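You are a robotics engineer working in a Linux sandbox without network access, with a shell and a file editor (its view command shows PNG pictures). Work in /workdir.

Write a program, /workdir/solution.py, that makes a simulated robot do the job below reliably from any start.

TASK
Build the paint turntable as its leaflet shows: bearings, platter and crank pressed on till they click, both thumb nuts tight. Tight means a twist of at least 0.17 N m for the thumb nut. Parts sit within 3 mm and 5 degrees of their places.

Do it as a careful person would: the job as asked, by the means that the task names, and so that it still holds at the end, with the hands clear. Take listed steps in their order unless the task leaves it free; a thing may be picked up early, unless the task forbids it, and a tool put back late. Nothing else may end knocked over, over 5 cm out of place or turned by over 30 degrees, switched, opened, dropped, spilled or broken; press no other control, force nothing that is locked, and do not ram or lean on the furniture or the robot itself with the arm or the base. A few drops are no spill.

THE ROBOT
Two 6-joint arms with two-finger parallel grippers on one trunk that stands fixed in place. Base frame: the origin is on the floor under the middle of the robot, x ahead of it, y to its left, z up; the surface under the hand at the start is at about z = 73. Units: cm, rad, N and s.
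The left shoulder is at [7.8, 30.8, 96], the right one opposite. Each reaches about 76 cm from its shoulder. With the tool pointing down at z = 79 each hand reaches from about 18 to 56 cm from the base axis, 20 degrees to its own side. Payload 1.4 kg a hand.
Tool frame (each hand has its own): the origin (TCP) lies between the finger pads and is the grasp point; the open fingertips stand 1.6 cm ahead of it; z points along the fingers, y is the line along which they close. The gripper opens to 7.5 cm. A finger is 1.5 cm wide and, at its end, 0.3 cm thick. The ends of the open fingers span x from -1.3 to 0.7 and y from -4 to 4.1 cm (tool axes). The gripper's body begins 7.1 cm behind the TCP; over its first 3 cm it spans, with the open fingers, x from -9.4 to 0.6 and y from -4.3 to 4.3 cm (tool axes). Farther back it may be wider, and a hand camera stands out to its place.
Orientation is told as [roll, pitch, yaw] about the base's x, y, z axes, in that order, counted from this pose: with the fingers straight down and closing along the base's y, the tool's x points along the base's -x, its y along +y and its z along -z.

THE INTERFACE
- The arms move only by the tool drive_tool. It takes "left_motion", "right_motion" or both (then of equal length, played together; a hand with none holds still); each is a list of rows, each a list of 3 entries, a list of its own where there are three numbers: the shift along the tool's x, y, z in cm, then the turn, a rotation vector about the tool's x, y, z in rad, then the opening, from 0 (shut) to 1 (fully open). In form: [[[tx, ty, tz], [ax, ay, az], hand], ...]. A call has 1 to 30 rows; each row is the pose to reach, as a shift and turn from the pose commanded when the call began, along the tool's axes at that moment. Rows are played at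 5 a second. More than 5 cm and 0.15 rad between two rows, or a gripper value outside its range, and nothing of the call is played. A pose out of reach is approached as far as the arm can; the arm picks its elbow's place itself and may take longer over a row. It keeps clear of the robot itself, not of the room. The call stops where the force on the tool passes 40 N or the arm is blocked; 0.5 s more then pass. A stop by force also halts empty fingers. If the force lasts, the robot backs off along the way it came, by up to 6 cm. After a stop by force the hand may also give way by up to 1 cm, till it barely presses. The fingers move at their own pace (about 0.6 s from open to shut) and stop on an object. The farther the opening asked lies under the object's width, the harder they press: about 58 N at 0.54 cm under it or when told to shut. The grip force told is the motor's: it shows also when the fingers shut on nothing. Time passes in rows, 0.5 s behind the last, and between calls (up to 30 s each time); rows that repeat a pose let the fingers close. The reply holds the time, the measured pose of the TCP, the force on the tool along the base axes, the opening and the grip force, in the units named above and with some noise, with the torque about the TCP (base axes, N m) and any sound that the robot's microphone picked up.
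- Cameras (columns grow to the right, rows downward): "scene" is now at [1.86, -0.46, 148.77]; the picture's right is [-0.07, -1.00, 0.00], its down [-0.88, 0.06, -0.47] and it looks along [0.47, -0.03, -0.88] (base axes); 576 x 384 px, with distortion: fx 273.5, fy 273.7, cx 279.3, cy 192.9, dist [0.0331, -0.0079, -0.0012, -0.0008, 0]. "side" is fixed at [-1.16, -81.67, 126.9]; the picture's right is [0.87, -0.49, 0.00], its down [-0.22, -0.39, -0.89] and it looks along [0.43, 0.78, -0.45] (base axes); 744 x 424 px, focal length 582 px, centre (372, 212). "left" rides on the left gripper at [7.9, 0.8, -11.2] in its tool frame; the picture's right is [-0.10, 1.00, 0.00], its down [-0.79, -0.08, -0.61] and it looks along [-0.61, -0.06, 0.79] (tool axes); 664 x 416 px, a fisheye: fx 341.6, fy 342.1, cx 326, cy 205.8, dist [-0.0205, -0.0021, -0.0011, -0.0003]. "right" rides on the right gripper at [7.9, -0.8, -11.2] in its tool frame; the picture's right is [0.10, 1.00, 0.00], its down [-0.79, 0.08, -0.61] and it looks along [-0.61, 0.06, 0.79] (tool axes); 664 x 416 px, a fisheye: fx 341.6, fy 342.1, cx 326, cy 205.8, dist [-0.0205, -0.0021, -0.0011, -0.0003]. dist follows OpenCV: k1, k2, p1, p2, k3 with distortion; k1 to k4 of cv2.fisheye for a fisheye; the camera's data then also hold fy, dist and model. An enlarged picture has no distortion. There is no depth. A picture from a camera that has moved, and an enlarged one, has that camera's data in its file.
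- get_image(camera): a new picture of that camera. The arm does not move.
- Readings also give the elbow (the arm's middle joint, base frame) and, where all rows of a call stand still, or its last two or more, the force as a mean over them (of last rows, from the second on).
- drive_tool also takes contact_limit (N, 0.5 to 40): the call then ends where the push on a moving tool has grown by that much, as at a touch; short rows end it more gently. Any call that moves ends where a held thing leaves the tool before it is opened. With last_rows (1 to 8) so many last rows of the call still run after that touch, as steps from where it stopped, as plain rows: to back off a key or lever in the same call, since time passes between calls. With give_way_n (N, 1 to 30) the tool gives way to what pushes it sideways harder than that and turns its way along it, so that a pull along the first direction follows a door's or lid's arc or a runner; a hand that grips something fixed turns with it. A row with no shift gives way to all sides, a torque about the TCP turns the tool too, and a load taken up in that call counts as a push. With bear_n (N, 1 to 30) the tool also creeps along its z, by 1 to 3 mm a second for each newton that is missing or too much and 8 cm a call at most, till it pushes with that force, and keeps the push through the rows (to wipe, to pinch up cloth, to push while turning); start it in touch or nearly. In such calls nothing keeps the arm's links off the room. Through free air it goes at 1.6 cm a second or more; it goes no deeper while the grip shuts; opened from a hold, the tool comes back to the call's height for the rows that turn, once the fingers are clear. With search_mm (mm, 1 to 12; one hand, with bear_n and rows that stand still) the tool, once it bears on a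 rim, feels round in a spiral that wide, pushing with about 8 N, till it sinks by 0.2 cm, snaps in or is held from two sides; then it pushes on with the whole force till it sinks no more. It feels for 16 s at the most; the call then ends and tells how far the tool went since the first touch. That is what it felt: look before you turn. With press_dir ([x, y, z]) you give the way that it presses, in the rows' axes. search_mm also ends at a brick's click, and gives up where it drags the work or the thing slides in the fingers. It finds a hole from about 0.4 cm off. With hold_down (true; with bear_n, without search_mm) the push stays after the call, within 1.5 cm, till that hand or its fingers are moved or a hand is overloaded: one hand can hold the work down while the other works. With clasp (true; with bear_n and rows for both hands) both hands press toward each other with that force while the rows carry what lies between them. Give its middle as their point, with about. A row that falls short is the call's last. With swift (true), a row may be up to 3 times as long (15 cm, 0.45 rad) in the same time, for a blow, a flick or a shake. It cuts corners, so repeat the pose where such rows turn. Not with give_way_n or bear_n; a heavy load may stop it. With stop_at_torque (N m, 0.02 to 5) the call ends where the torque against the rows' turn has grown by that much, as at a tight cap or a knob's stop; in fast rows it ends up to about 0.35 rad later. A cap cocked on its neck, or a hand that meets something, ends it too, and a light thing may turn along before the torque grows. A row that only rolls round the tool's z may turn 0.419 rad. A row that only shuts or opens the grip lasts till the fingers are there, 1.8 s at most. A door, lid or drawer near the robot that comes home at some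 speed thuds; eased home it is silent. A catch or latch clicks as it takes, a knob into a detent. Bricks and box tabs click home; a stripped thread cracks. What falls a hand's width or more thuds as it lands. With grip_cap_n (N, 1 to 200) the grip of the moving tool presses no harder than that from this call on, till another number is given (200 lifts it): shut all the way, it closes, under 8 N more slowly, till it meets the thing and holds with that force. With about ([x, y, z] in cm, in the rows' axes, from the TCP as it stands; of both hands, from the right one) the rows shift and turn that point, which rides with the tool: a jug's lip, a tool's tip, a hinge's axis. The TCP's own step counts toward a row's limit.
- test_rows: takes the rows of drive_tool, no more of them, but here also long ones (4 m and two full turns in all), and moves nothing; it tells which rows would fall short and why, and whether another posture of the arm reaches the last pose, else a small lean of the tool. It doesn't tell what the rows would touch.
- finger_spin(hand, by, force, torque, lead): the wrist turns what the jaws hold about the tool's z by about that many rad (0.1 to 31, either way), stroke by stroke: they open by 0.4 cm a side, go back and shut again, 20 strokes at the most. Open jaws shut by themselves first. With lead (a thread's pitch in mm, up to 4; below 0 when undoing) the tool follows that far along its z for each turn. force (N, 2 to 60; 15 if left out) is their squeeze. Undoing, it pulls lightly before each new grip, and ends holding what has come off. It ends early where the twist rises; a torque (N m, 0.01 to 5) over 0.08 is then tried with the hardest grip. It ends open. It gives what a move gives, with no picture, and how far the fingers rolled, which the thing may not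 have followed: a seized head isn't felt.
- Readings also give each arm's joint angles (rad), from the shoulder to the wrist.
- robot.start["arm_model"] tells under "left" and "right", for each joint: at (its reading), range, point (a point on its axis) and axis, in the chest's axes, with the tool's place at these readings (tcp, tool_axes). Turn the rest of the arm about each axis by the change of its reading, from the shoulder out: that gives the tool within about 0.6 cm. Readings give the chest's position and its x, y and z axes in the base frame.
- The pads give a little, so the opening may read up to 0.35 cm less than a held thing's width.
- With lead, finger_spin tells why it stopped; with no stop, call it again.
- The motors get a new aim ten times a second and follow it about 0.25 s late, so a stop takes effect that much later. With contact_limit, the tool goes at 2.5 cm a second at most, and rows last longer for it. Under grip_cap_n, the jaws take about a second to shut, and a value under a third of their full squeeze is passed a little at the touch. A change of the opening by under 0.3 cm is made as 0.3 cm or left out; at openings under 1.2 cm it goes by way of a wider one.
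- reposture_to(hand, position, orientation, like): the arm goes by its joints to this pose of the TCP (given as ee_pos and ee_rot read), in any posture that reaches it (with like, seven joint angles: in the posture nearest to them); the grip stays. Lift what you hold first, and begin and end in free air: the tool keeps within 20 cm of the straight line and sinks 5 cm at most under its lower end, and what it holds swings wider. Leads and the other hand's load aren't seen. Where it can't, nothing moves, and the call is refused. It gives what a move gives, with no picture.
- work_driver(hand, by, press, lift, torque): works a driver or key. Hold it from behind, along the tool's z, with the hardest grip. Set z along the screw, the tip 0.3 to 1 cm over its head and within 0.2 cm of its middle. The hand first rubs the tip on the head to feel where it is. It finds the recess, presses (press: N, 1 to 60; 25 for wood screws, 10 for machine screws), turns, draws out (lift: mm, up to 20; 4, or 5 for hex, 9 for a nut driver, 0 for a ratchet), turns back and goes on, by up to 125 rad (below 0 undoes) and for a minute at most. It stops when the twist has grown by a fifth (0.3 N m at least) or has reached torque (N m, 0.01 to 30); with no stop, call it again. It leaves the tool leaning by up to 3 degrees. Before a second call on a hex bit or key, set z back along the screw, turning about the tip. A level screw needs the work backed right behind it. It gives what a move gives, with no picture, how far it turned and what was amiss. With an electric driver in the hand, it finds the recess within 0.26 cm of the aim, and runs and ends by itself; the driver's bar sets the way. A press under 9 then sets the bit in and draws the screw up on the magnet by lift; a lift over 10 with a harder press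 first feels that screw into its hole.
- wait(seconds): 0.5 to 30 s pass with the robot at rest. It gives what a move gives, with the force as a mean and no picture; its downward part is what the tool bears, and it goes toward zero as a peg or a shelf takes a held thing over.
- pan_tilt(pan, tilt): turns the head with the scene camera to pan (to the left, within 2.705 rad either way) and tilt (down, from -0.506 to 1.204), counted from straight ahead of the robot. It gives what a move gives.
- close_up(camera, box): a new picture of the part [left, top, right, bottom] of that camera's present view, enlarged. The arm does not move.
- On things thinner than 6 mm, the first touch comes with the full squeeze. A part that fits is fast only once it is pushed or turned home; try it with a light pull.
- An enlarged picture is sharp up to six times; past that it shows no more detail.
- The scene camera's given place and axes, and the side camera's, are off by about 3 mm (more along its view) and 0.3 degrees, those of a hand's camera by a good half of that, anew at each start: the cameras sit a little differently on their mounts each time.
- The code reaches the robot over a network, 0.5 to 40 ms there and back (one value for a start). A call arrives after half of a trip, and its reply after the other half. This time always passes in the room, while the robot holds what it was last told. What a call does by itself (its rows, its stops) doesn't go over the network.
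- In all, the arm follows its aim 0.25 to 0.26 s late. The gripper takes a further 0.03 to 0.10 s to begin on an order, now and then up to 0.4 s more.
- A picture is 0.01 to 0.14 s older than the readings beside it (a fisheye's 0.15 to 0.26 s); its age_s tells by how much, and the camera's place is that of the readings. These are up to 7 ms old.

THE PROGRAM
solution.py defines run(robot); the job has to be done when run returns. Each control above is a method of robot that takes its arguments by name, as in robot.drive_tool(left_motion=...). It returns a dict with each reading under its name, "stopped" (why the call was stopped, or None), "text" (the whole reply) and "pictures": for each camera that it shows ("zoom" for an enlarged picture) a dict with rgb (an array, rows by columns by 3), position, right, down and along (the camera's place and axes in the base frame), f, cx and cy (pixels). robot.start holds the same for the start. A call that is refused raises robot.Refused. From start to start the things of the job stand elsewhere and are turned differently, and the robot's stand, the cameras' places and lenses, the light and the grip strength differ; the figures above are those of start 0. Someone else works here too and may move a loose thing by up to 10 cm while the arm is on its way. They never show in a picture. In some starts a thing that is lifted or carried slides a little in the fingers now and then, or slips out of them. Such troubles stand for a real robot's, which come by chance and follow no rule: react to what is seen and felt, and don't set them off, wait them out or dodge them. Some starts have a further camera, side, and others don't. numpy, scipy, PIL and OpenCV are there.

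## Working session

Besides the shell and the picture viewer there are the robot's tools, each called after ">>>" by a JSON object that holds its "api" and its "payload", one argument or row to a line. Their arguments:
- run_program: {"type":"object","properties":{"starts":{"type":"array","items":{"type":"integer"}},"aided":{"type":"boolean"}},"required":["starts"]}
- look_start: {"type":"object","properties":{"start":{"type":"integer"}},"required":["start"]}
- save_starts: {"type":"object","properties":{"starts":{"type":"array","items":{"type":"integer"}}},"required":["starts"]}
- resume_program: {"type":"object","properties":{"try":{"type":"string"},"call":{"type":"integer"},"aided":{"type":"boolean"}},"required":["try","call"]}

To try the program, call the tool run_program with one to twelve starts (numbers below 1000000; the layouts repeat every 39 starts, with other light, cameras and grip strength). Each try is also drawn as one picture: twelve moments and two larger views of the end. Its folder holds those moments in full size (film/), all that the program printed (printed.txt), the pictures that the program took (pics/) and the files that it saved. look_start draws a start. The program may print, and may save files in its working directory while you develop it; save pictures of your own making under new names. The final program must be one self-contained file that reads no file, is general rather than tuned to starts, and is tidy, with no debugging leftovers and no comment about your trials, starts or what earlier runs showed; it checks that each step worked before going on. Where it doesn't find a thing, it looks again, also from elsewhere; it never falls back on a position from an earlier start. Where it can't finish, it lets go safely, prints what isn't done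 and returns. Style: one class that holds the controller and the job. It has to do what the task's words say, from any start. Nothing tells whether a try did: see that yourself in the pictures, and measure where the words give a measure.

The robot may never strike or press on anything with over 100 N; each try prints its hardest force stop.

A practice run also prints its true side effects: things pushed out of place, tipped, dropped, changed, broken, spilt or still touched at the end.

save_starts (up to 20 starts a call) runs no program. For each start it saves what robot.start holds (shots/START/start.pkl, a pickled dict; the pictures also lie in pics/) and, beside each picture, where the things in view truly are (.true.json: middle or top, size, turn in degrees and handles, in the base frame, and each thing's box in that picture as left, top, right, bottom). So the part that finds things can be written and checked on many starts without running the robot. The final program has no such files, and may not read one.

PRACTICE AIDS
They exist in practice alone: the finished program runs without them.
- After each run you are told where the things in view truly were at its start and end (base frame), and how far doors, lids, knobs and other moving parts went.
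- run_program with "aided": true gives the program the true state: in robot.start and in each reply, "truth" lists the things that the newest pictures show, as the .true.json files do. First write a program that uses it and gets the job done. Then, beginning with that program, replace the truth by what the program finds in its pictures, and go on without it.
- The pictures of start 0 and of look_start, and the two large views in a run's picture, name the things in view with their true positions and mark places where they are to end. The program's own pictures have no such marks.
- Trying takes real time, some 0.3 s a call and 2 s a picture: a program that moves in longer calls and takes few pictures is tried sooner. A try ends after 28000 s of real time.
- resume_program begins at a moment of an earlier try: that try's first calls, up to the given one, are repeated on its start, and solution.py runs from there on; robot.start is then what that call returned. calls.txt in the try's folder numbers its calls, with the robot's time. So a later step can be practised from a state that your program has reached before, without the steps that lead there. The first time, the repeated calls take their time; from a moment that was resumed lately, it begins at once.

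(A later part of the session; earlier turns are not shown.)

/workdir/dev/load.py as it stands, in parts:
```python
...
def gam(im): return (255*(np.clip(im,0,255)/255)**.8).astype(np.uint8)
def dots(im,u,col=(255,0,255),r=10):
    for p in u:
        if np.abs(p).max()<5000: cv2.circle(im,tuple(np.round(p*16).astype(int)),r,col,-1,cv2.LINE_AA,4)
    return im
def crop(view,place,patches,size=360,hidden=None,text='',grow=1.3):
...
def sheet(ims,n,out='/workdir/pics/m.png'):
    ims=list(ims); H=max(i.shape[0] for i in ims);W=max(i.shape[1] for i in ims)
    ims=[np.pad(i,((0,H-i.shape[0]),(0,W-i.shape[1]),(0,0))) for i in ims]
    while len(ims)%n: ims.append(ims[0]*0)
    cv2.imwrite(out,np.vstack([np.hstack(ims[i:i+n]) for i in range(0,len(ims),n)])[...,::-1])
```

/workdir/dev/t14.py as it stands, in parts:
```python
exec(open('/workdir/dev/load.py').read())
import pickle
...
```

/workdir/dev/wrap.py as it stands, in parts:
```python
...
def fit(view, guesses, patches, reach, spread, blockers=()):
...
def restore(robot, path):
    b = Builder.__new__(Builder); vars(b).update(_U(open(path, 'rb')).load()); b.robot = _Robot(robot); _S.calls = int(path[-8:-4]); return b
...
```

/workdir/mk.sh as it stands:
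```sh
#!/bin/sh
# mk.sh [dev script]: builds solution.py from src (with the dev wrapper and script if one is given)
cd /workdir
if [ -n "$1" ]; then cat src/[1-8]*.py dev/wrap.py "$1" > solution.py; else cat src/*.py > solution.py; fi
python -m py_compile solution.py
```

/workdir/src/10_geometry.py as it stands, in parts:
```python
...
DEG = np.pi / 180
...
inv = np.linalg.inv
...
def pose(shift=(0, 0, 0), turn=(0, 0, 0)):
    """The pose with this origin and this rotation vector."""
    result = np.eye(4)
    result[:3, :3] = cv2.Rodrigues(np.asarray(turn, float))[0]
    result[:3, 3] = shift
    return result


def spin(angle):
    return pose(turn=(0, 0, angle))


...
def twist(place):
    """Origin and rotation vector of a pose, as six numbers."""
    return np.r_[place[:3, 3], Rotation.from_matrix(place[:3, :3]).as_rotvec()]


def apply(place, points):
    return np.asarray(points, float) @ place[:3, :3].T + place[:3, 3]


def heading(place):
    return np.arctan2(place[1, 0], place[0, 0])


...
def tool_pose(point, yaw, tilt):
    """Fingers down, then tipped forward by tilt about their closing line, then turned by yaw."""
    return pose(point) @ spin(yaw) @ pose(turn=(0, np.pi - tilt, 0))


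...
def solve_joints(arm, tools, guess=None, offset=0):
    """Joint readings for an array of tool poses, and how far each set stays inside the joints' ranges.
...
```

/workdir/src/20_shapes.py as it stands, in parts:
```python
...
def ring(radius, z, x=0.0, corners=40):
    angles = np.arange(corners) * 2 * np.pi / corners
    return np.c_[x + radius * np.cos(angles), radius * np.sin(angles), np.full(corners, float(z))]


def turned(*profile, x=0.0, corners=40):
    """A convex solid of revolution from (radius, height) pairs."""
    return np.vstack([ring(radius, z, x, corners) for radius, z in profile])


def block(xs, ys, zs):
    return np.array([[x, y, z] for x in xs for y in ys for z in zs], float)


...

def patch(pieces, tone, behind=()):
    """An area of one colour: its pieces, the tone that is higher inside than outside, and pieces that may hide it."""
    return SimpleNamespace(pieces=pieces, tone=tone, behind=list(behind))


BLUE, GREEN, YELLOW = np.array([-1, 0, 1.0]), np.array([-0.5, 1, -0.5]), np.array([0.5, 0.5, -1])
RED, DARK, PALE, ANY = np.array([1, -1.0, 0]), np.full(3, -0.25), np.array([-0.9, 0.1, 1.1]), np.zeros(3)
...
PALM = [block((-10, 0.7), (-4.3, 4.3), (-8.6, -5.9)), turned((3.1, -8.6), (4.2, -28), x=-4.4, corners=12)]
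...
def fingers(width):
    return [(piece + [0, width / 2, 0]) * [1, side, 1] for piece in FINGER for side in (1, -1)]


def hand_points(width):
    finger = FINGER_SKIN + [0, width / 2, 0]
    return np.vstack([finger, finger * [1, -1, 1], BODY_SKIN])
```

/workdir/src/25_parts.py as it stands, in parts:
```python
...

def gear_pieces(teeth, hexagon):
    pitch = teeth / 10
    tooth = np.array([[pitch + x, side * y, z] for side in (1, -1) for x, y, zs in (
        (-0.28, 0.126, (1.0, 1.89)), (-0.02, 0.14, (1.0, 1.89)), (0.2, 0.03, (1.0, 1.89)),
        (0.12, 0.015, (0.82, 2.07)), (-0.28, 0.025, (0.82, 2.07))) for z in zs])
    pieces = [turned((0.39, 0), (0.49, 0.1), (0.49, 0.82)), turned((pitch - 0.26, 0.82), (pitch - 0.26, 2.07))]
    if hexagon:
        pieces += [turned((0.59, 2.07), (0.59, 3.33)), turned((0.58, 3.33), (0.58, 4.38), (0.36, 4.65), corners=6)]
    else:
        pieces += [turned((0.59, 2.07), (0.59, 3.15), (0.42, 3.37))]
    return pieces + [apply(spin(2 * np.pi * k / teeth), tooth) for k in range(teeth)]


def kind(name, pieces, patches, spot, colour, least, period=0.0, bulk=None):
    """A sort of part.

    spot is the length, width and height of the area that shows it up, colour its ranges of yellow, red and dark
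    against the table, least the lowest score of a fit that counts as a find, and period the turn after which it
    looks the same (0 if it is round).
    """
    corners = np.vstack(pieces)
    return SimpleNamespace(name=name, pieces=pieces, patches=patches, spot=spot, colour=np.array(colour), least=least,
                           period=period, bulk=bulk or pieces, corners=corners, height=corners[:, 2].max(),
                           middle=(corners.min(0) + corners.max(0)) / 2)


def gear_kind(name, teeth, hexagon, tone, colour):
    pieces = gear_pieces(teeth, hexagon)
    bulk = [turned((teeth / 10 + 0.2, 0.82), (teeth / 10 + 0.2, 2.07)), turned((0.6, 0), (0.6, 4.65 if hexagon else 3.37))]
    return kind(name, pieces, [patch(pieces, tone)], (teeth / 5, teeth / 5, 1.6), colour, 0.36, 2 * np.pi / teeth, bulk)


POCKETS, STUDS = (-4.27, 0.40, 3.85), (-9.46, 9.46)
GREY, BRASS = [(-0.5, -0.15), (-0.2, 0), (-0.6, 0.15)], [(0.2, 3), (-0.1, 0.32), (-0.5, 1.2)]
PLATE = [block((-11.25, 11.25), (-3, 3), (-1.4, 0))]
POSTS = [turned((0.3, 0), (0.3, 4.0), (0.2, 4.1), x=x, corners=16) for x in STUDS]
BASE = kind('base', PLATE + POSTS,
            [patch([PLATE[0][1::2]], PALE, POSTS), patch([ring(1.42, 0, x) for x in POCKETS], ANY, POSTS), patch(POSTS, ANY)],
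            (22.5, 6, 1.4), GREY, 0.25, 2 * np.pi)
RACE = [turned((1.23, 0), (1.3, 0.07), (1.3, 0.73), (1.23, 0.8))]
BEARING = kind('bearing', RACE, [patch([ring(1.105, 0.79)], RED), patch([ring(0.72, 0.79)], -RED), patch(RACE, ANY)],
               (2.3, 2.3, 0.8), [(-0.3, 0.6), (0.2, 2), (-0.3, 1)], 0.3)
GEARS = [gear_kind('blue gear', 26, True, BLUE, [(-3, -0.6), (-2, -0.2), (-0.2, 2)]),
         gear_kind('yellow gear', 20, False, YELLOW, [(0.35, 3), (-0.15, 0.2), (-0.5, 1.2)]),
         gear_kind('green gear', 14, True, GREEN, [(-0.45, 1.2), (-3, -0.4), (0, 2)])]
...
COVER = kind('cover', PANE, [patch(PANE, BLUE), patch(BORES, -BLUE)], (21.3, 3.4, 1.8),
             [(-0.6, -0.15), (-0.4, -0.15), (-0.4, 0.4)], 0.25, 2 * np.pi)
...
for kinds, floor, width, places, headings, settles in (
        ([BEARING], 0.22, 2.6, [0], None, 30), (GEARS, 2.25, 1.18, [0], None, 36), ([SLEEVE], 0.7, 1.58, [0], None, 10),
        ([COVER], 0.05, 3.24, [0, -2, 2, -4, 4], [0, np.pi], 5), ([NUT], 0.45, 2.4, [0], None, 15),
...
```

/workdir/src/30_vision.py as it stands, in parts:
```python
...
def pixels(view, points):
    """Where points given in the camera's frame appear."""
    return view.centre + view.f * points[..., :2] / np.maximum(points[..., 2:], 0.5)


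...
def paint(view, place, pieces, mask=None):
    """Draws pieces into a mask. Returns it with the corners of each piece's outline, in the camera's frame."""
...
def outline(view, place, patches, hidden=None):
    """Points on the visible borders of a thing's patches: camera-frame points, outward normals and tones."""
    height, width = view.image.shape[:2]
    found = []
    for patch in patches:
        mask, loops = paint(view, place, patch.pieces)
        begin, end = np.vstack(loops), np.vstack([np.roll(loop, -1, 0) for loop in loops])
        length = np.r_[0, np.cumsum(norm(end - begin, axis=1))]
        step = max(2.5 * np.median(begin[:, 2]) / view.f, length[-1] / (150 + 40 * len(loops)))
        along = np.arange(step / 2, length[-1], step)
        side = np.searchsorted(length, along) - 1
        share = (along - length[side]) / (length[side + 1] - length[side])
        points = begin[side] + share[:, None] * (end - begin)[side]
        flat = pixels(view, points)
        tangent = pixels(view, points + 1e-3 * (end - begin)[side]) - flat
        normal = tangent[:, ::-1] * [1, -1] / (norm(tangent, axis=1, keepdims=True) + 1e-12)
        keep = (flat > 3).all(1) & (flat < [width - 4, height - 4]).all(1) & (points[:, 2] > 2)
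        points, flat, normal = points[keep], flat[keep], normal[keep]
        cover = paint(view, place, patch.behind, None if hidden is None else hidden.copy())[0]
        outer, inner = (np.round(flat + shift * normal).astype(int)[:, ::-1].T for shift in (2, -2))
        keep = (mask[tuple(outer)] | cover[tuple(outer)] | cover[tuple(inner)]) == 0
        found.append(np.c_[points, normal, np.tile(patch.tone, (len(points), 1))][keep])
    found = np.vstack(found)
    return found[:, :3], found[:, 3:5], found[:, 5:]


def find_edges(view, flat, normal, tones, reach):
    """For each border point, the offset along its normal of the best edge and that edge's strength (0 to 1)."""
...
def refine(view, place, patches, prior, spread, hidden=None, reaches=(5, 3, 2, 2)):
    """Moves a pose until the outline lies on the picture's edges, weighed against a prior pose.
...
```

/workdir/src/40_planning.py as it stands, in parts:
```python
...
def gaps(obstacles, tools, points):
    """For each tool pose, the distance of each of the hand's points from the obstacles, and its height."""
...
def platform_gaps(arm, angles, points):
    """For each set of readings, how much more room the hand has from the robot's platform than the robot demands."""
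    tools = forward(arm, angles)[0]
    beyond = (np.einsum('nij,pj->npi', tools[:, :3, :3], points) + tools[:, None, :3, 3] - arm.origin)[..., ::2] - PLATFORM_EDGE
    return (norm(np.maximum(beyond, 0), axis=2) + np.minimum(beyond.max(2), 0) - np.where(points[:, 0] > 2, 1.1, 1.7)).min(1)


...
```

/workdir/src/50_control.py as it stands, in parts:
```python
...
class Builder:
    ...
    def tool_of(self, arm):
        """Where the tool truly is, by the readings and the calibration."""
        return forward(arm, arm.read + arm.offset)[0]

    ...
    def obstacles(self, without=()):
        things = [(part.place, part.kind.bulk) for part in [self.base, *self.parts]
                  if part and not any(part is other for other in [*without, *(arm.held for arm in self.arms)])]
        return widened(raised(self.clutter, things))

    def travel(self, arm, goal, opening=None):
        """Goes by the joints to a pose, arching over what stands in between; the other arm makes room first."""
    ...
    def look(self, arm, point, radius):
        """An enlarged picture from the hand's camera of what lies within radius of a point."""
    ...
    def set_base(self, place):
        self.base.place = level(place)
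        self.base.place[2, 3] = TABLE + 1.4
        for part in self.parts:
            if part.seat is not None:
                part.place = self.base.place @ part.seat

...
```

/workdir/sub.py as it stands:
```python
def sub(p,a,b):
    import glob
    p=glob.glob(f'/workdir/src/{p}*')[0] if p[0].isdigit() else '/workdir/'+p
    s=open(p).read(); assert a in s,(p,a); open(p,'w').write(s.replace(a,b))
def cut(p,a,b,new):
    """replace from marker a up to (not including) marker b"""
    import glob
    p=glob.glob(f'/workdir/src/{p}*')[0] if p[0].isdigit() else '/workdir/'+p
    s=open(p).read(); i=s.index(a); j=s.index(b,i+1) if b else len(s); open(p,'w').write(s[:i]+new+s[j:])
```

View /workdir/pics/m.png

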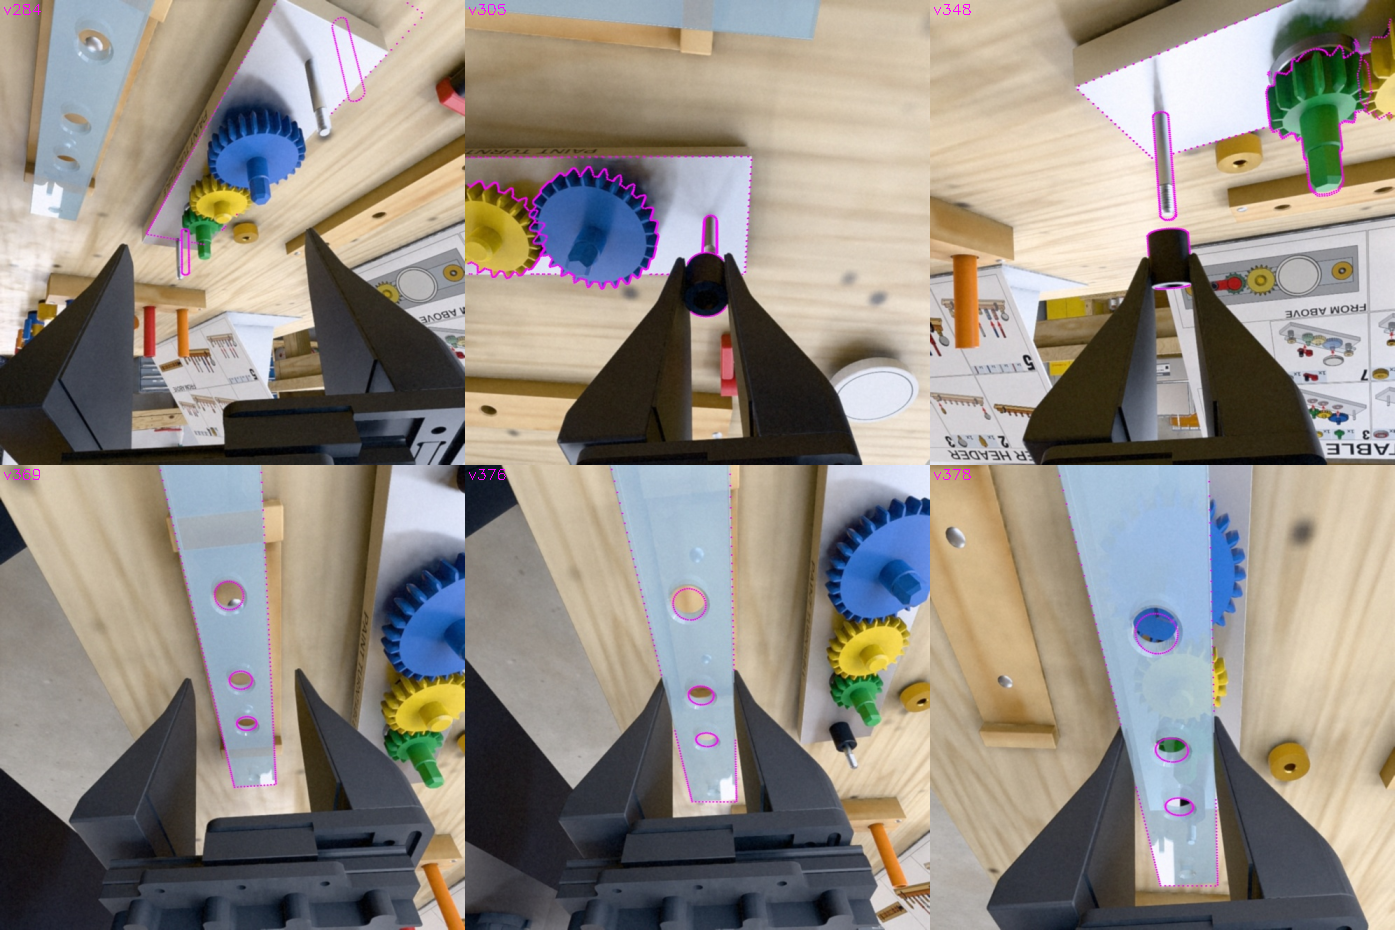

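```bash
cd /workdir && cat >> dev/wrap.py <<'EOF'
def tour(b, arm, targets, radius=9, dist=19, poses=((0, 0), (-0.9, 0.2), (0.9, 0.2), (0, 0.5), (-1.6, 0), (1.6, 0))):
    """views for measuring: pickles (jpg, camera, f, centre, tool, width)"""
    out = []; ob = b.obstacles(); ray = np.array([-np.sin(0.3), 0, np.cos(0.3)])
    for c in targets:
        br = np.arctan2(*(c - arm.points[0])[1::-1])
        for sw, tilt in poses:
            for d in (dist, dist + 3, dist + 6, dist + 10):
                t = tool_pose(c, br + sw, tilt) @ pose(-arm.mount[:3, 3] - d * ray); q, room = solve_joints(arm, t, offset=arm.offset); di, h = gaps(ob, t[None], hand_points(7.5))
                if room[0] > .08 and di.min() > 1.5 and h.min() > 4 and platform_gaps(arm, q, hand_points(7.5))[0] > 0.2:
                    b.travel(arm, q[0], 7.5); v = b.look(arm, c, radius)
                    out.append(dict(jpg=v.jpg, camera=v.camera, f=v.f, centre=v.centre, tool=b.tool_of(arm), width=arm.width, target=c)); break
    pickle.dump(dict(views=out, base=b.base.place, parts=[(p.kind.name, p.place, p.seat) for p in b.parts]), open('tour.pkl', 'wb'))
EOF
cat > dev/x3.py <<'EOF'
def run(robot):
    b = restore(robot, '/workdir/runs/024_start12/ck0364.pkl'); arm = b.arms[0]
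    C = [p for p in b.parts if p.kind is COVER][0].place
    tour(b, arm, [apply(b.base.place, [x, 0, 1]) for x in (-5.5, 5.5)] + [apply(C, [x, 0, 0]) for x in (-5.5, 5.5)], 10)
EOF
./mk.sh dev/x3.py
```

```text
(no output)
```

>>> {"api": "resume_program", "payload": {
  "try": "runs/024_start12",
  "call": 364
}}

```text
start 12: the program ran to its end; ended at 502 s after 46 calls; force stops 0; side effects: none; picture: runs/025_start12/film.png
truly, at the start (base frame, cm): turntable base middle [36.6, -10.3, 75.8], turned -84.0 degrees; blue gear middle [52.0, -9.0, 76.0], turned -90.0 degrees; yellow gear middle [47.4, -27.5, 74.7], turned -9.0 degrees; green gear middle [37.5, -27.9, 75.3], turned 158.0 degrees; spacer sleeve middle [51.9, 18.3, 74.0], turned 34.0 degrees; spacer sleeve middle [59.4, 4.9, 74.0], turned -28.0 degrees; clear cover middle [26.9, -8.5, 74.6], turned -89.0 degrees; ball bearing middle [33.9, 11.6, 73.4], turned 151.0 degrees; ball bearing middle [21.7, 7.3, 73.4], turned -113.0 degrees; ball bearing middle [21.2, -2.5, 73.4], turned -124.0 degrees; thumb nut middle [28.0, 10.8, 73.7], turned 15.0 degrees; thumb nut middle [43.5, -17.4, 73.7], turned 87.0 degrees; white platter middle [46.8, 10.8, 74.0], turned 134.0 degrees; red crank middle [46.1, 2.3, 73.9], turned -174.0 degrees; blue pipe middle [31.5, -38.5, 78.1], turned 90.0 degrees; white pipe middle [36.5, -38.5, 78.1], turned 90.0 degrees
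truly, at the end (base frame, cm): turntable base middle [36.6, -10.3, 75.8], turned -84.0 degrees; blue gear middle [36.2, -6.0, 76.5], turned -80.0 degrees; yellow gear middle [36.6, -10.6, 75.8], turned -63.0 degrees; green gear middle [37.0, -14.0, 76.5], turned -179.0 degrees; spacer sleeve middle [35.7, -0.8, 75.6], turned 16.0 degrees; spacer sleeve middle [37.6, -19.7, 75.6], turned -42.0 degrees; clear cover middle [26.9, -8.5, 74.6], turned -89.0 degrees; ball bearing middle [37.0, -14.1, 74.5], turned -155.0 degrees; thumb nut middle [28.0, 10.8, 73.7], turned 15.0 degrees; thumb nut middle [43.5, -17.4, 73.7], turned 87.0 degrees; white platter middle [46.8, 10.8, 74.0], turned 134.0 degrees; red crank middle [46.1, 2.3, 73.9], turned -174.0 degrees; blue pipe middle [31.5, -38.5, 78.1], turned 90.0 degrees; white pipe middle [36.5, -38.5, 78.1], turned 90.0 degrees; red pipe middle [41.5, -38.5, 78.1], turned 90.0 degrees; orange pipe middle [46.5, -38.5, 78.1], turned 90.0 degrees
```

```bash
cd /workdir && cat > dev/x3.py <<'EOF'
def run(robot):
    b = restore(robot, '/workdir/runs/023_start12/ck0161.pkl'); arm = b.arms[0]
    tour(b, arm, [apply(b.base.place, [x, 0, 1]) for x in (-5.5, 5.5)], 10)
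EOF
./mk.sh dev/x3.py
```

```text
(no output)
```

>>> {"api": "resume_program", "payload": {
  "try": "runs/023_start12",
  "call": 161
}}

```text
start 12: the program ran to its end; ended at 228 s after 24 calls; force stops 0; side effects: none; picture: runs/026_start12/film.png
truly, at the start (base frame, cm): turntable base middle [36.6, -10.3, 75.8], turned -84.0 degrees; blue gear middle [52.0, -9.0, 76.0], turned -90.0 degrees; yellow gear middle [47.4, -27.5, 74.7], turned -9.0 degrees; green gear middle [37.5, -27.9, 75.3], turned 158.0 degrees; spacer sleeve middle [51.9, 18.3, 74.0], turned 34.0 degrees; spacer sleeve middle [59.4, 4.9, 74.0], turned -28.0 degrees; clear cover middle [26.9, -8.5, 74.6], turned -89.0 degrees; ball bearing middle [33.9, 11.6, 73.4], turned 151.0 degrees; ball bearing middle [21.7, 7.3, 73.4], turned -113.0 degrees; ball bearing middle [21.2, -2.5, 73.4], turned -124.0 degrees; thumb nut middle [28.0, 10.8, 73.7], turned 15.0 degrees; thumb nut middle [43.5, -17.4, 73.7], turned 87.0 degrees; white platter middle [46.8, 10.8, 74.0], turned 134.0 degrees; red crank middle [46.1, 2.3, 73.9], turned -174.0 degrees; blue pipe middle [31.5, -38.5, 78.1], turned 90.0 degrees; white pipe middle [36.5, -38.5, 78.1], turned 90.0 degrees
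truly, at the end (base frame, cm): turntable base middle [36.6, -10.3, 75.8], turned -84.0 degrees; blue gear middle [52.0, -9.0, 76.0], turned -90.0 degrees; yellow gear middle [47.4, -27.5, 74.7], turned -9.0 degrees; green gear middle [37.5, -27.9, 75.3], turned 158.0 degrees; spacer sleeve middle [51.9, 18.3, 74.0], turned 34.0 degrees; spacer sleeve middle [59.4, 4.9, 74.0], turned -28.0 degrees; clear cover middle [26.9, -8.5, 74.6], turned -89.0 degrees; ball bearing middle [36.7, -10.6, 74.5], turned 127.0 degrees; ball bearing middle [37.0, -14.1, 74.5], turned -155.0 degrees; ball bearing middle [36.2, -6.0, 74.5], turned -158.0 degrees; thumb nut middle [28.0, 10.8, 73.7], turned 15.0 degrees; thumb nut middle [43.5, -17.4, 73.7], turned 87.0 degrees; white platter middle [46.8, 10.8, 74.0], turned 134.0 degrees; red crank middle [46.1, 2.3, 73.9], turned -174.0 degrees; white pipe middle [36.5, -38.5, 78.1], turned 90.0 degrees; blue pipe middle [31.5, -38.5, 78.1], turned 90.0 degrees
```

```bash
cd /workdir && cat > dev/bundle.py <<'EOF'
# exec after load.py.  bundle(make, par, free, items): items = [view, place, hidden, tag]; make(par, tag) -> patches
from scipy.spatial import cKDTree
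def view_of(d):
    return SimpleNamespace(image=cv2.GaussianBlur(cv2.imdecode(d['jpg'],1).astype(np.float32),(0,0),.7),camera=d['camera'],f=d['f'],centre=d['centre'])
def bundle(make,par,free,items,rounds=(5,4,3,2,2,2),sig=0.3,prior=(1,1,1,.1,.1,.1)):
    par=dict(par); p0=dict(par); n=len(free)
    for reach in rounds:
        H=np.eye(n)/sig**2; g=np.array([(p0[k]-par[k])/sig**2 for k in free]); back=[]; sc=[]
        cache={}
        def model(k,tag):
            if (k,tag) not in cache: cache[k,tag]=make(par if k is None else {**par,k:par[k]+.02},tag)
            return cache[k,tag]
        for it in items:
            view,place,hidden,tag=it; base=model(None,tag)
            place=it[1]=refine(view,place,base,place,prior,hidden,(reach,))[0]
            rows=[]
            for j,pa in enumerate(base):
                P,N,T=outline(view,place,[pa],hidden)
                if len(P)<3: continue
                U=pixels(view,P); off,st=find_edges(view,U,N,T,reach); Js=np.zeros((len(P),n))
                for i,k in enumerate(free):
                    pb=model(k,tag)[j]
                    if all(a.shape==b.shape and np.allclose(a,b) for a,b in zip(pa.pieces,pb.pieces)): continue
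                    P2,N2,_=outline(view,place,[patch(pb.pieces,pb.tone)])
                    if len(P2)<2: continue
                    U2=pixels(view,P2); d,m=cKDTree(np.c_[U2,6*N2]).query(np.c_[U,6*N]); Js[:,i]=np.clip(((U2[m]-U)*N2[m]).sum(1),-1.5,1.5)/.02*(d<8)
                tc=inv(view.camera)@place; loc=apply(inv(tc),P)
                pull=np.c_[N,-(N*P[:,:2]).sum(1)/P[:,2]]*(view.f/P[:,2:])@tc[:3,:3]
                rows.append(np.c_[Js,pull,np.cross(loc,pull),off,st])
            if not rows: back.append(None); continue
            R=np.vstack(rows); J=R[:,:-2]; e=R[:,-2]; w=R[:,-1]/(1+(e/(.3*reach))**2); sc.append(np.mean(R[:,-1]*np.exp(-.5*(e/.9)**2)))
            A=J.T@(J*w[:,None]); b=J.T@(w*e); Dm=inv(A[n:,n:]+np.diag(1/np.array(prior)**2))
            H+=A[:n,:n]-A[:n,n:]@Dm@A[n:,:n]; g+=b[:n]-A[:n,n:]@Dm@b[n:]; back.append((Dm,b[n:],A[n:,:n]))
        d=np.linalg.solve(H,g)
        for k,x in zip(free,d): par[k]+=x
        for it,bk in zip(items,back):
            if bk: s=bk[0]@(bk[1]-bk[2]@d); it[1]=it[1]@pose(s[:3],s[3:])
    sd=np.sqrt(np.diag(inv(H)))
    print('score',np.round(sc,2)); print(' '.join(f'{k}={par[k]:.3f}({s*1000:.0f})' for k,s in zip(free,sd)))
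    return par
def hid(view,d):
    return cv2.dilate(paint(view,d['tool'],fingers(d['width'])+PALM[:1])[0],np.ones((21,21),np.uint8))
EOF
cat > dev/t15.py <<'EOF'
exec(open('/workdir/dev/load.py').read()); exec(open('/workdir/dev/bundle.py').read())
def make(p,tag):
    plate=[block((-p['L'],p['L']),(-p['W'],p['W']),(0,))]
    posts=[turned((p['sr'],0),(p['sr'],p['sh']-p['sc']),(p['sr']-p['sc'],p['sh']),x=x,corners=16) for x in (p['s0'],p['s1'])]
    xs=(p['p0'],p['p1'],p['p2']); bs=[turned((1.3,0),(1.3,p['bz']-.07),(1.23,p['bz']),x=x) for x in xs]
    return [patch(plate,PALE,posts),patch(posts,ANY),patch([ring(p['rim'],0,x) for x in xs],ANY,posts+bs),patch([ring(p['ro'],p['bz'],x) for x in xs],RED,posts),patch([ring(p['ri'],p['bz'],x) for x in xs],-RED,posts)]
par=dict(L=11.25,W=3,sr=.3,sh=3.9,sc=.1,s0=-9.46,s1=9.46,p0=-4.27,p1=.4,p2=3.85,bz=.3,rim=1.42,ro=1.105,ri=.72)
D=pickle.load(open('runs/026_start12/tour.pkl','rb')); items=[]
for d in D['views']:
    v=view_of(d); m=fit(v,[D['base']],make(par,0),1.5,[1,1,1,.03,.03,.03],[(d['tool'],fingers(d['width']))]); items.append([v,m.place,hid(v,d),0])
par=bundle(make,par,[k for k in par if k!='L'],items)
print(np.array([twist(i[1])*[1,1,1,57,57,57] for i in items]))
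sheet([crop(i[0],i[1],make(par,0),520,i[2],grow=.8) for i in items[:12:2]],3)
EOF
time python dev/t15.py
```

```text
score [0.75 0.72 0.7  0.67 0.67 0.69 0.69 0.7  0.67 0.62 0.67 0.71]
W=2.995(2) sr=0.277(1) sh=3.970(15) sc=0.109(17) s0=-9.477(7) s1=9.451(5) p0=-4.270(6) p1=0.379(5) p2=3.823(5) bz=0.314(3) rim=1.423(1) ro=1.112(1) ri=0.728(1)
[[ 36.53  -9.79  74.35   0.46  -0.07 -83.18]
 [ 36.57  -9.9   74.28   0.36   0.15 -84.5 ]
 [ 36.48  -9.46  74.28   0.39   0.2  -82.89]
 [ 36.72  -9.8   74.58   0.66  -0.12 -84.7 ]
 [ 36.2  -10.02  74.31   0.21   0.3  -84.44]
 [ 36.46  -9.48  74.38   0.31  -0.32 -83.01]
 [ 36.33 -10.13  74.26  -0.1    0.12 -84.7 ]
 [ 36.52 -10.14  74.36   0.01  -0.25 -84.4 ]
 [ 36.33  -9.67  74.41   0.36  -0.06 -83.03]
 [ 36.7  -10.01  74.51   0.39  -0.37 -84.54]
 [ 36.18 -10.12  74.25  -0.26   0.   -84.47]
 [ 36.24  -9.68  74.34   0.08  -0.2  -83.  ]]
real	0m3.585s
user	0m3.528s
sys	0m0.179s
```

```bash
cd /workdir && cat > dev/t16.py <<'EOF'
exec(open('/workdir/dev/load.py').read()); exec(open('/workdir/dev/bundle.py').read())
def gp(p,teeth,hexagon):
    pitch=teeth/10
    tooth=np.array([[pitch+x,s*y,z] for s in(1,-1) for x,y,zs in((-0.28,p['w']*.9,(p['z0']+p['c'],p['z1']-p['c'])),(-0.02,p['w'],(p['z0']+p['c'],p['z1']-p['c'])),(p['ra'],p['wt'],(p['z0']+p['c'],p['z1']-p['c'])),(p['rc'],.015,(p['z0'],p['z1'])),(-0.28,.025,(p['z0'],p['z1']))) for z in zs])
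    P=[turned((pitch-p['rr'],p['z0']),(pitch-p['rr'],p['z1']))]
    P+=[turned((.59,p['z1']),(.59,3.33)),turned((.58,3.33),(.58,p['H']-.27),(.36,p['H']),corners=6)] if hexagon else [turned((.59,p['z1']),(.59,3.15),(.42,3.37))]
    return P+[apply(spin(2*np.pi*k/teeth),tooth) for k in range(teeth)]
def make(p,tag):
    plate=[block((-p['L'],p['L']),(-p['W'],p['W']),(0,))]
    posts=[turned((.28,2),(.28,p['sh']-.1),(.18,p['sh']),x=x,corners=16) for x in (-9.465,9.465)]
    tubes=[turned((p['tr']-.05,0),(p['tr'],.05),(p['tr'],p['th']-.05),(p['tr']-.05,p['th']),x=x) for x in (p['s0'],p['s1'])]
    S=[pose((p[f'p{i}'],p[f'y{i}'],-.5))@spin(p[f'a{i}']/2) for i in range(3)]
    bulk=[[apply(S[i],b) for b in GEARS[i].bulk] for i in range(3)]; al=sum(bulk,[])
    out=[patch(plate,PALE,posts+tubes+al),patch(posts,ANY,tubes+al),patch(tubes,DARK,posts+al)]
    for i,(t,h,tone) in enumerate(((26,1,BLUE),(20,0,YELLOW),(14,1,GREEN))):
        out.append(patch([apply(S[i],q) for q in gp(p,t,h)],tone,tubes+posts+sum(bulk[:i]+bulk[i+1:],[])))
    return out
par=dict(L=11.25,W=2.995,sh=3.9,s0=-9.465,s1=9.465,tr=.79,th=2,p0=-4.26,p1=.39,p2=3.83,y0=0,y1=0,y2=0,w=.14,wt=.03,c=.18,ra=.2,rc=.12,rr=.26,z0=.82,z1=2.07,H=4.65)
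D=pickle.load(open('runs/025_start12/tour.pkl','rb')); items=[]
for i,a in enumerate((-80,-63,-179)): par[f'a{i}']=(a+84)*DEG*2
V=[d for d in D['views'] if d['target'][0]>32]
v=view_of(V[0]); B=D['base'].copy(); B=fit(v,[B],make(par,0)[:3],1.5,[1,1,1,.03,.03,.03],[(V[0]['tool'],fingers(7.5))]).place
for i in range(3):
    g=GEARS[i]; m=fit(v,[B@pose((POCKETS[i],0,-.5))@spin(par[f'a{i}']/2+g.period*k/4) for k in(-1,0,1,2)],g.patches,.4,[.2,.2,.05,.01,.01,.1]); par[f'a{i}']=2*heading(inv(B)@m.place); print(m.score,par[f'a{i}']/2/DEG-84)
for d in V:
    v=view_of(d); m=fit(v,[B],make(par,0),1.5,[1,1,1,.03,.03,.03],[(d['tool'],fingers(d['width']))]); items.append([v,m.place,hid(v,d),0])
par=bundle(make,par,[k for k in par if k!='L'],items)
ims=[crop(i[0],i[1],make(par,0),620,i[2],grow=.7) for i in items[:12:4]]
C=[p for p in D['parts'] if p[0]=='cover'][0][1]; items=[]
for d in [d for d in D['views'] if d['target'][0]<32]:
    v=view_of(d); m=fit(v,[C],COVER.patches,1.5,[1,1,1,.03,.03,.03],[(d['tool'],fingers(d['width']))]); items.append([v,m.place,hid(v,d),0])
pickle.dump(items,open('/tmp/cover_items.pkl','wb'))
ims+=[crop(i[0],i[1],COVER.patches,620,i[2],grow=.6) for i in items[1:10:3]]
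sheet(ims,3)
EOF
time python dev/t16.py
```

```text
0.5822184763775583 -78.88633179975744
0.4511014544393551 -62.61440905935399
0.4520187861986542 -178.2513011780107
score [0.59 0.55 0.64 0.47 0.63 0.62 0.57 0.51 0.58 0.54 0.59 0.54]
W=2.998(2) sh=3.918(12) s0=-9.507(5) s1=9.492(4) tr=0.790(1) th=2.021(8) p0=-4.285(4) p1=0.389(4) p2=3.813(4) y0=-0.018(2) y1=-0.031(2) y2=-0.001(3) w=0.133(1) wt=0.043(2) c=0.150(5) ra=0.177(1) rc=0.093(4) rr=0.241(2) z0=0.985(6) z1=2.167(5) H=4.682(7) a0=0.171(1) a1=0.737(1) a2=-3.317(3)
real	0m9.842s
user	0m9.858s
sys	0m0.249s
```

View /workdir/pics/m.png

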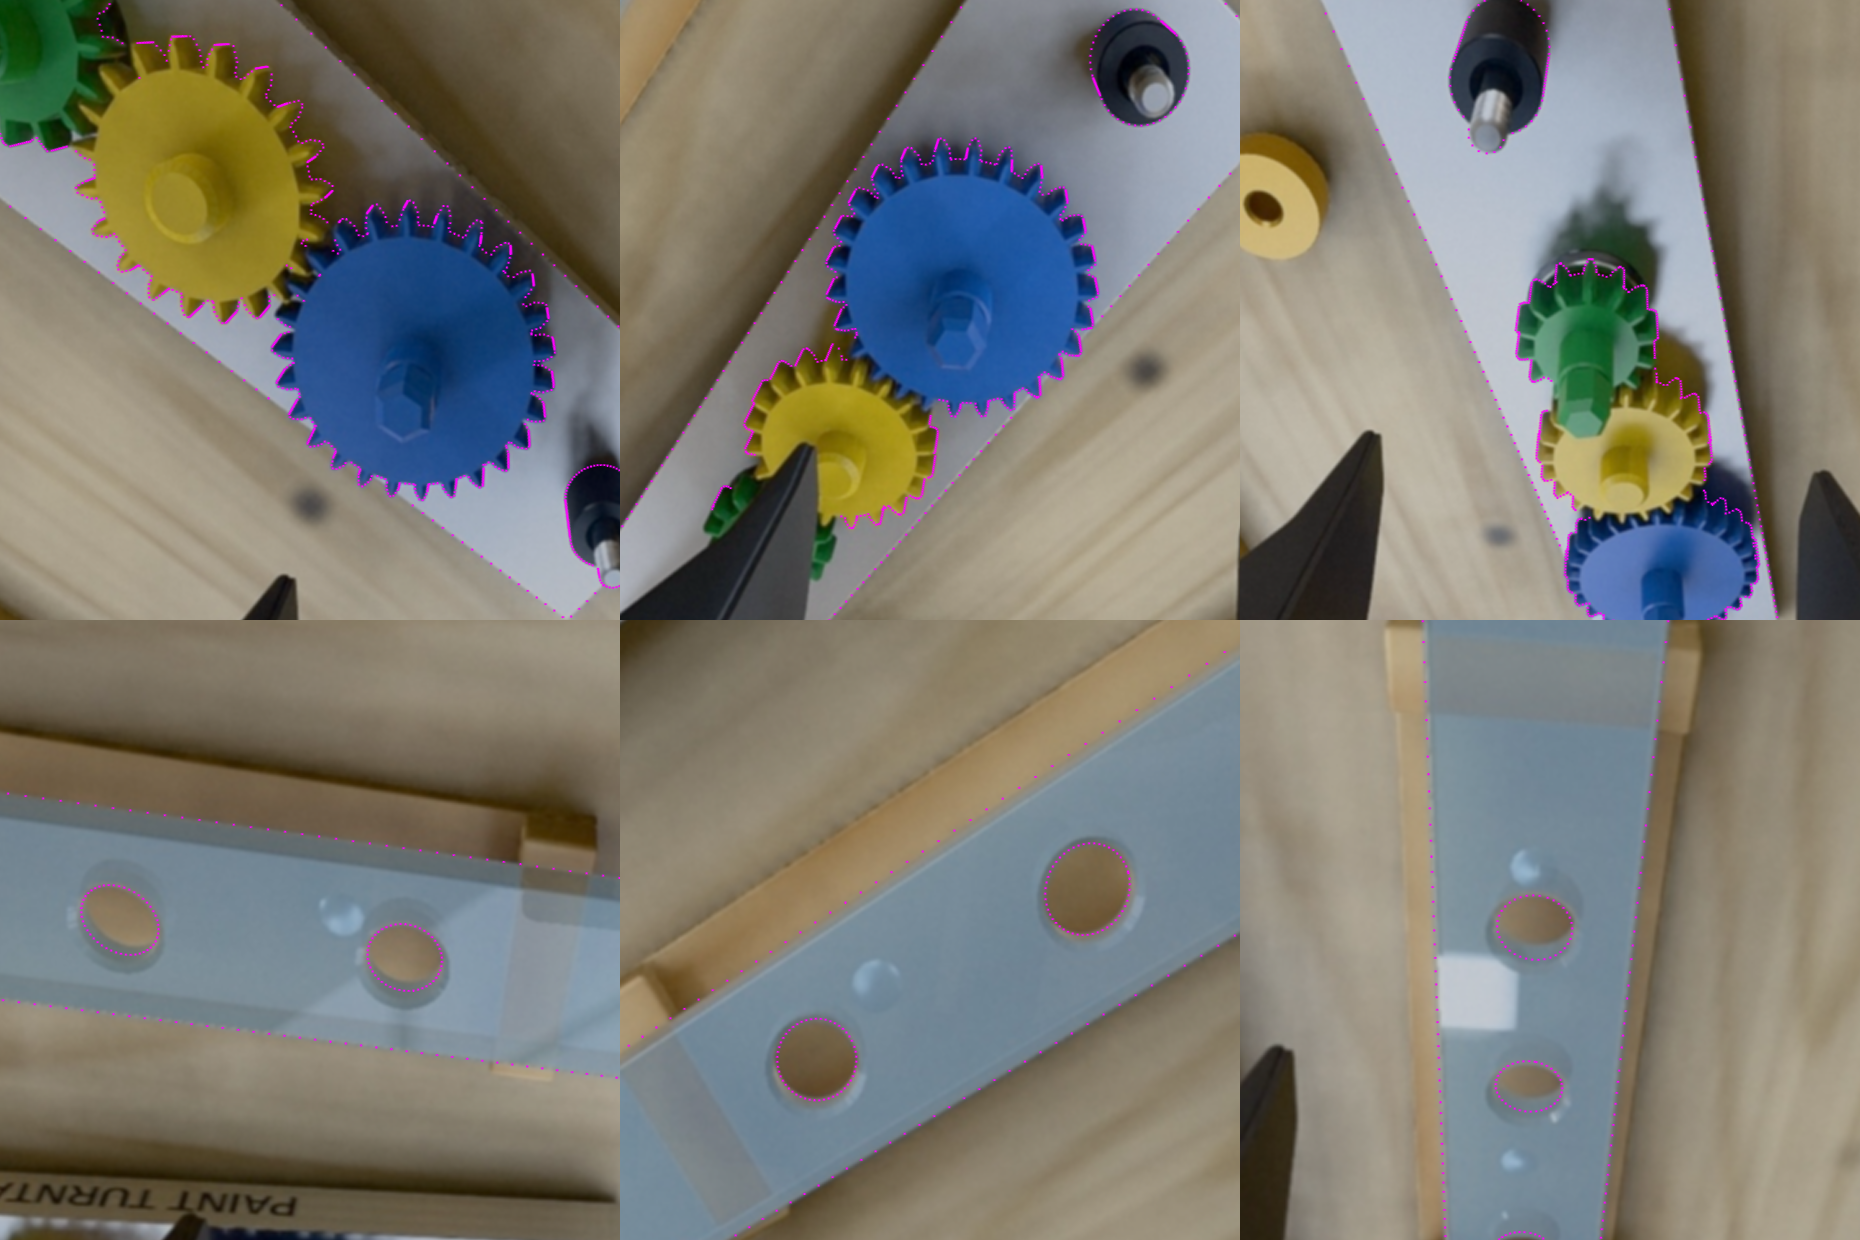

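```bash
cd /workdir && cat > /tmp/e.py <<'EOF'
from sub import *
cut('20','def patch(','BLUE, GREEN','''def patch(pieces, tone, behind=(), within=()):
    """An area of one colour: its pieces, the tone that is higher inside than outside, pieces that may hide it,
    and openings through which alone it is seen."""
    return SimpleNamespace(pieces=pieces, tone=tone, behind=list(behind), within=list(within))


''')
sub('30',"""        found.append(np.c_[points, normal""","""        if patch.within:
            keep &= paint(view, place, patch.within)[0][tuple(inner)] > 0
        found.append(np.c_[points, normal""")
cut('25','def gear_pieces','def kind(','''def gear_pieces(teeth, hexagon):
    pitch = teeth / 10
    tooth = np.array([[pitch + x, side * y, z] for side in (1, -1) for x, y, zs in (
        (-0.28, 0.12, (1.135, 2.02)), (-0.02, 0.133, (1.135, 2.02)), (0.18, 0.043, (1.135, 2.02)),
        (0.095, 0.015, (0.985, 2.17)), (-0.28, 0.025, (0.985, 2.17))) for z in zs])
    pieces = [turned((0.39, 0), (0.49, 0.1), (0.49, 1)), turned((pitch - 0.24, 0.985), (pitch - 0.24, 2.17))]
    if hexagon:
        pieces += [turned((0.59, 2.17), (0.59, 3.35)), turned((0.58, 3.35), (0.58, 4.41), (0.36, 4.68), corners=6)]
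    else:
        pieces += [turned((0.59, 2.17), (0.59, 3.15), (0.42, 3.37))]
    return pieces + [apply(spin(2 * np.pi * k / teeth), tooth) for k in range(teeth)]


''')
sub('25',"turned((teeth / 10 + 0.2, 0.82), (teeth / 10 + 0.2, 2.07)), turned((0.6, 0), (0.6, 4.65 if","turned((teeth / 10 + 0.2, 1), (teeth / 10 + 0.2, 2.17)), turned((0.6, 0), (0.6, 4.68 if")
sub('25',"POCKETS, STUDS = (-4.27, 0.40, 3.85), (-9.46, 9.46)","POCKETS, STUDS = (-4.265, 0.39, 3.83), (-9.48, 9.48)")
sub('25',"(-3, 3), (-1.4, 0))]","(-3, 3), (-1.6, 0))]")
sub('25',"turned((0.3, 0), (0.3, 4.0), (0.2, 4.1), x=x, corners=16)","turned((0.285, 0), (0.285, 3.82), (0.185, 3.92), x=x, corners=16)")
sub('25',"(22.5, 6, 1.4), GREY","(22.5, 6, 1.6), GREY")
sub('25',"[patch([ring(1.105, 0.79)], RED), patch([ring(0.72, 0.79)], -RED)","[patch([ring(1.112, 0.8)], RED), patch([ring(0.727, 0.8)], -RED)")
sub('25',"(GEARS, 2.25, 1.18","(GEARS, 2.4, 1.18")
sub('50',"TABLE + 1.4","TABLE + 1.6")
EOF
python /tmp/e.py; sed -i 's/outline(view,place,\[patch(pb.pieces,pb.tone)\])/outline(view,place,[patch(pb.pieces,pb.tone)])/' dev/bundle.py
cat > dev/t17.py <<'EOF'
exec(open('/workdir/dev/load.py').read()); exec(open('/workdir/dev/bundle.py').read())
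def make(p,tag):
    xs=[p[f'p{i}'] for i in range(3)]
    top=[ring(p['rt'],p['zt'],x) for x in xs]; bot=[ring(p['rb'],p['zb'],x) for x in xs]
    t2=[ring(p['r2'],p['z2t'],x) for x in (p['s0'],p['s1'])]; b2=[ring(p['r2'],p['z2b'],x) for x in (p['s0'],p['s1'])]
    return [patch([block((p['L0'],p['L1']),(-p['W'],p['W']),(0,p['H']))],BLUE),patch(top,-BLUE,within=bot),patch(bot,-BLUE,within=top),patch(t2,-BLUE,within=b2),patch(b2,-BLUE,within=t2)]
par=dict(L0=-10.65,L1=10.65,W=1.62,H=.8,p0=-4.265,p1=.39,p2=3.83,rt=.65,rb=.65,zt=.7,zb=.2,r2=.36,z2t=.7,z2b=.2,s0=-9.48,s1=9.48)
items=pickle.load(open('/tmp/cover_items.pkl','rb'))
par=bundle(make,par,[k for k in par if k not in('p0','p2')],items,rounds=(6,6,5,4,3,2,2))
print(np.array([twist(i[1])*[1,1,1,57,57,57] for i in items]))
ims=[]
for i in items[:12:3]:
    for x in (-4.27,-9.48) if items.index(i)<5 else (3.83,9.48):
        P=[patch([ring(1,.4,x)],ANY)]; u=pixels(i[0],apply(inv(i[0].camera)@i[1],[x,0,.4])); sc=380/(2.4*i[0].f/apply(inv(i[0].camera)@i[1],[x,0,.4])[2]); M=np.array([[sc,0,190-u[0]*sc],[0,sc,190-u[1]*sc]])
        im=cv2.warpAffine(gam(i[0].image),M,(380,380),flags=cv2.INTER_CUBIC); ims.append(dots(im,pixels(i[0],outline(i[0],i[1],make(par,0),i[2])[0])*sc+M[:,2]))
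sheet(ims,4)
EOF
sed -i 's/items.index(i)<5/[j is i for j in items].index(True)<5/' dev/t17.py; python dev/t17.py
```

```text
score [0.51 0.47 0.54 0.5  0.48 0.46 0.45 0.51 0.5  0.45]
L0=-10.638(16) L1=10.665(16) W=1.587(4) H=0.804(25) p1=0.378(5) rt=0.654(3) rb=0.635(3) zt=0.680(17) zb=0.196(20) r2=0.338(5) z2t=0.632(26) z2b=0.180(28) s0=-9.450(14) s1=9.482(13)
[[ 26.46  -7.78  74.17  -0.35   0.71 -89.11]
 [ 26.83  -7.92  74.09  -0.01   1.09 -89.37]
 [ 26.62  -7.55  73.97   0.06   2.11 -87.96]
 [ 26.59  -8.12  73.99  -0.38   1.12 -89.26]
 [ 26.74  -7.66  74.14  -0.24   1.27 -87.91]
 [ 26.63  -8.06  73.89  -0.49   1.22 -89.2 ]
 [ 26.84  -8.16  73.96  -0.08  -0.21 -89.47]
 [ 26.42  -7.74  73.99   0.05   0.69 -87.78]
 [ 26.58  -8.26  74.    -0.05   0.77 -89.41]
 [ 26.46  -7.87  73.95  -1.69   1.66 -87.76]]
```

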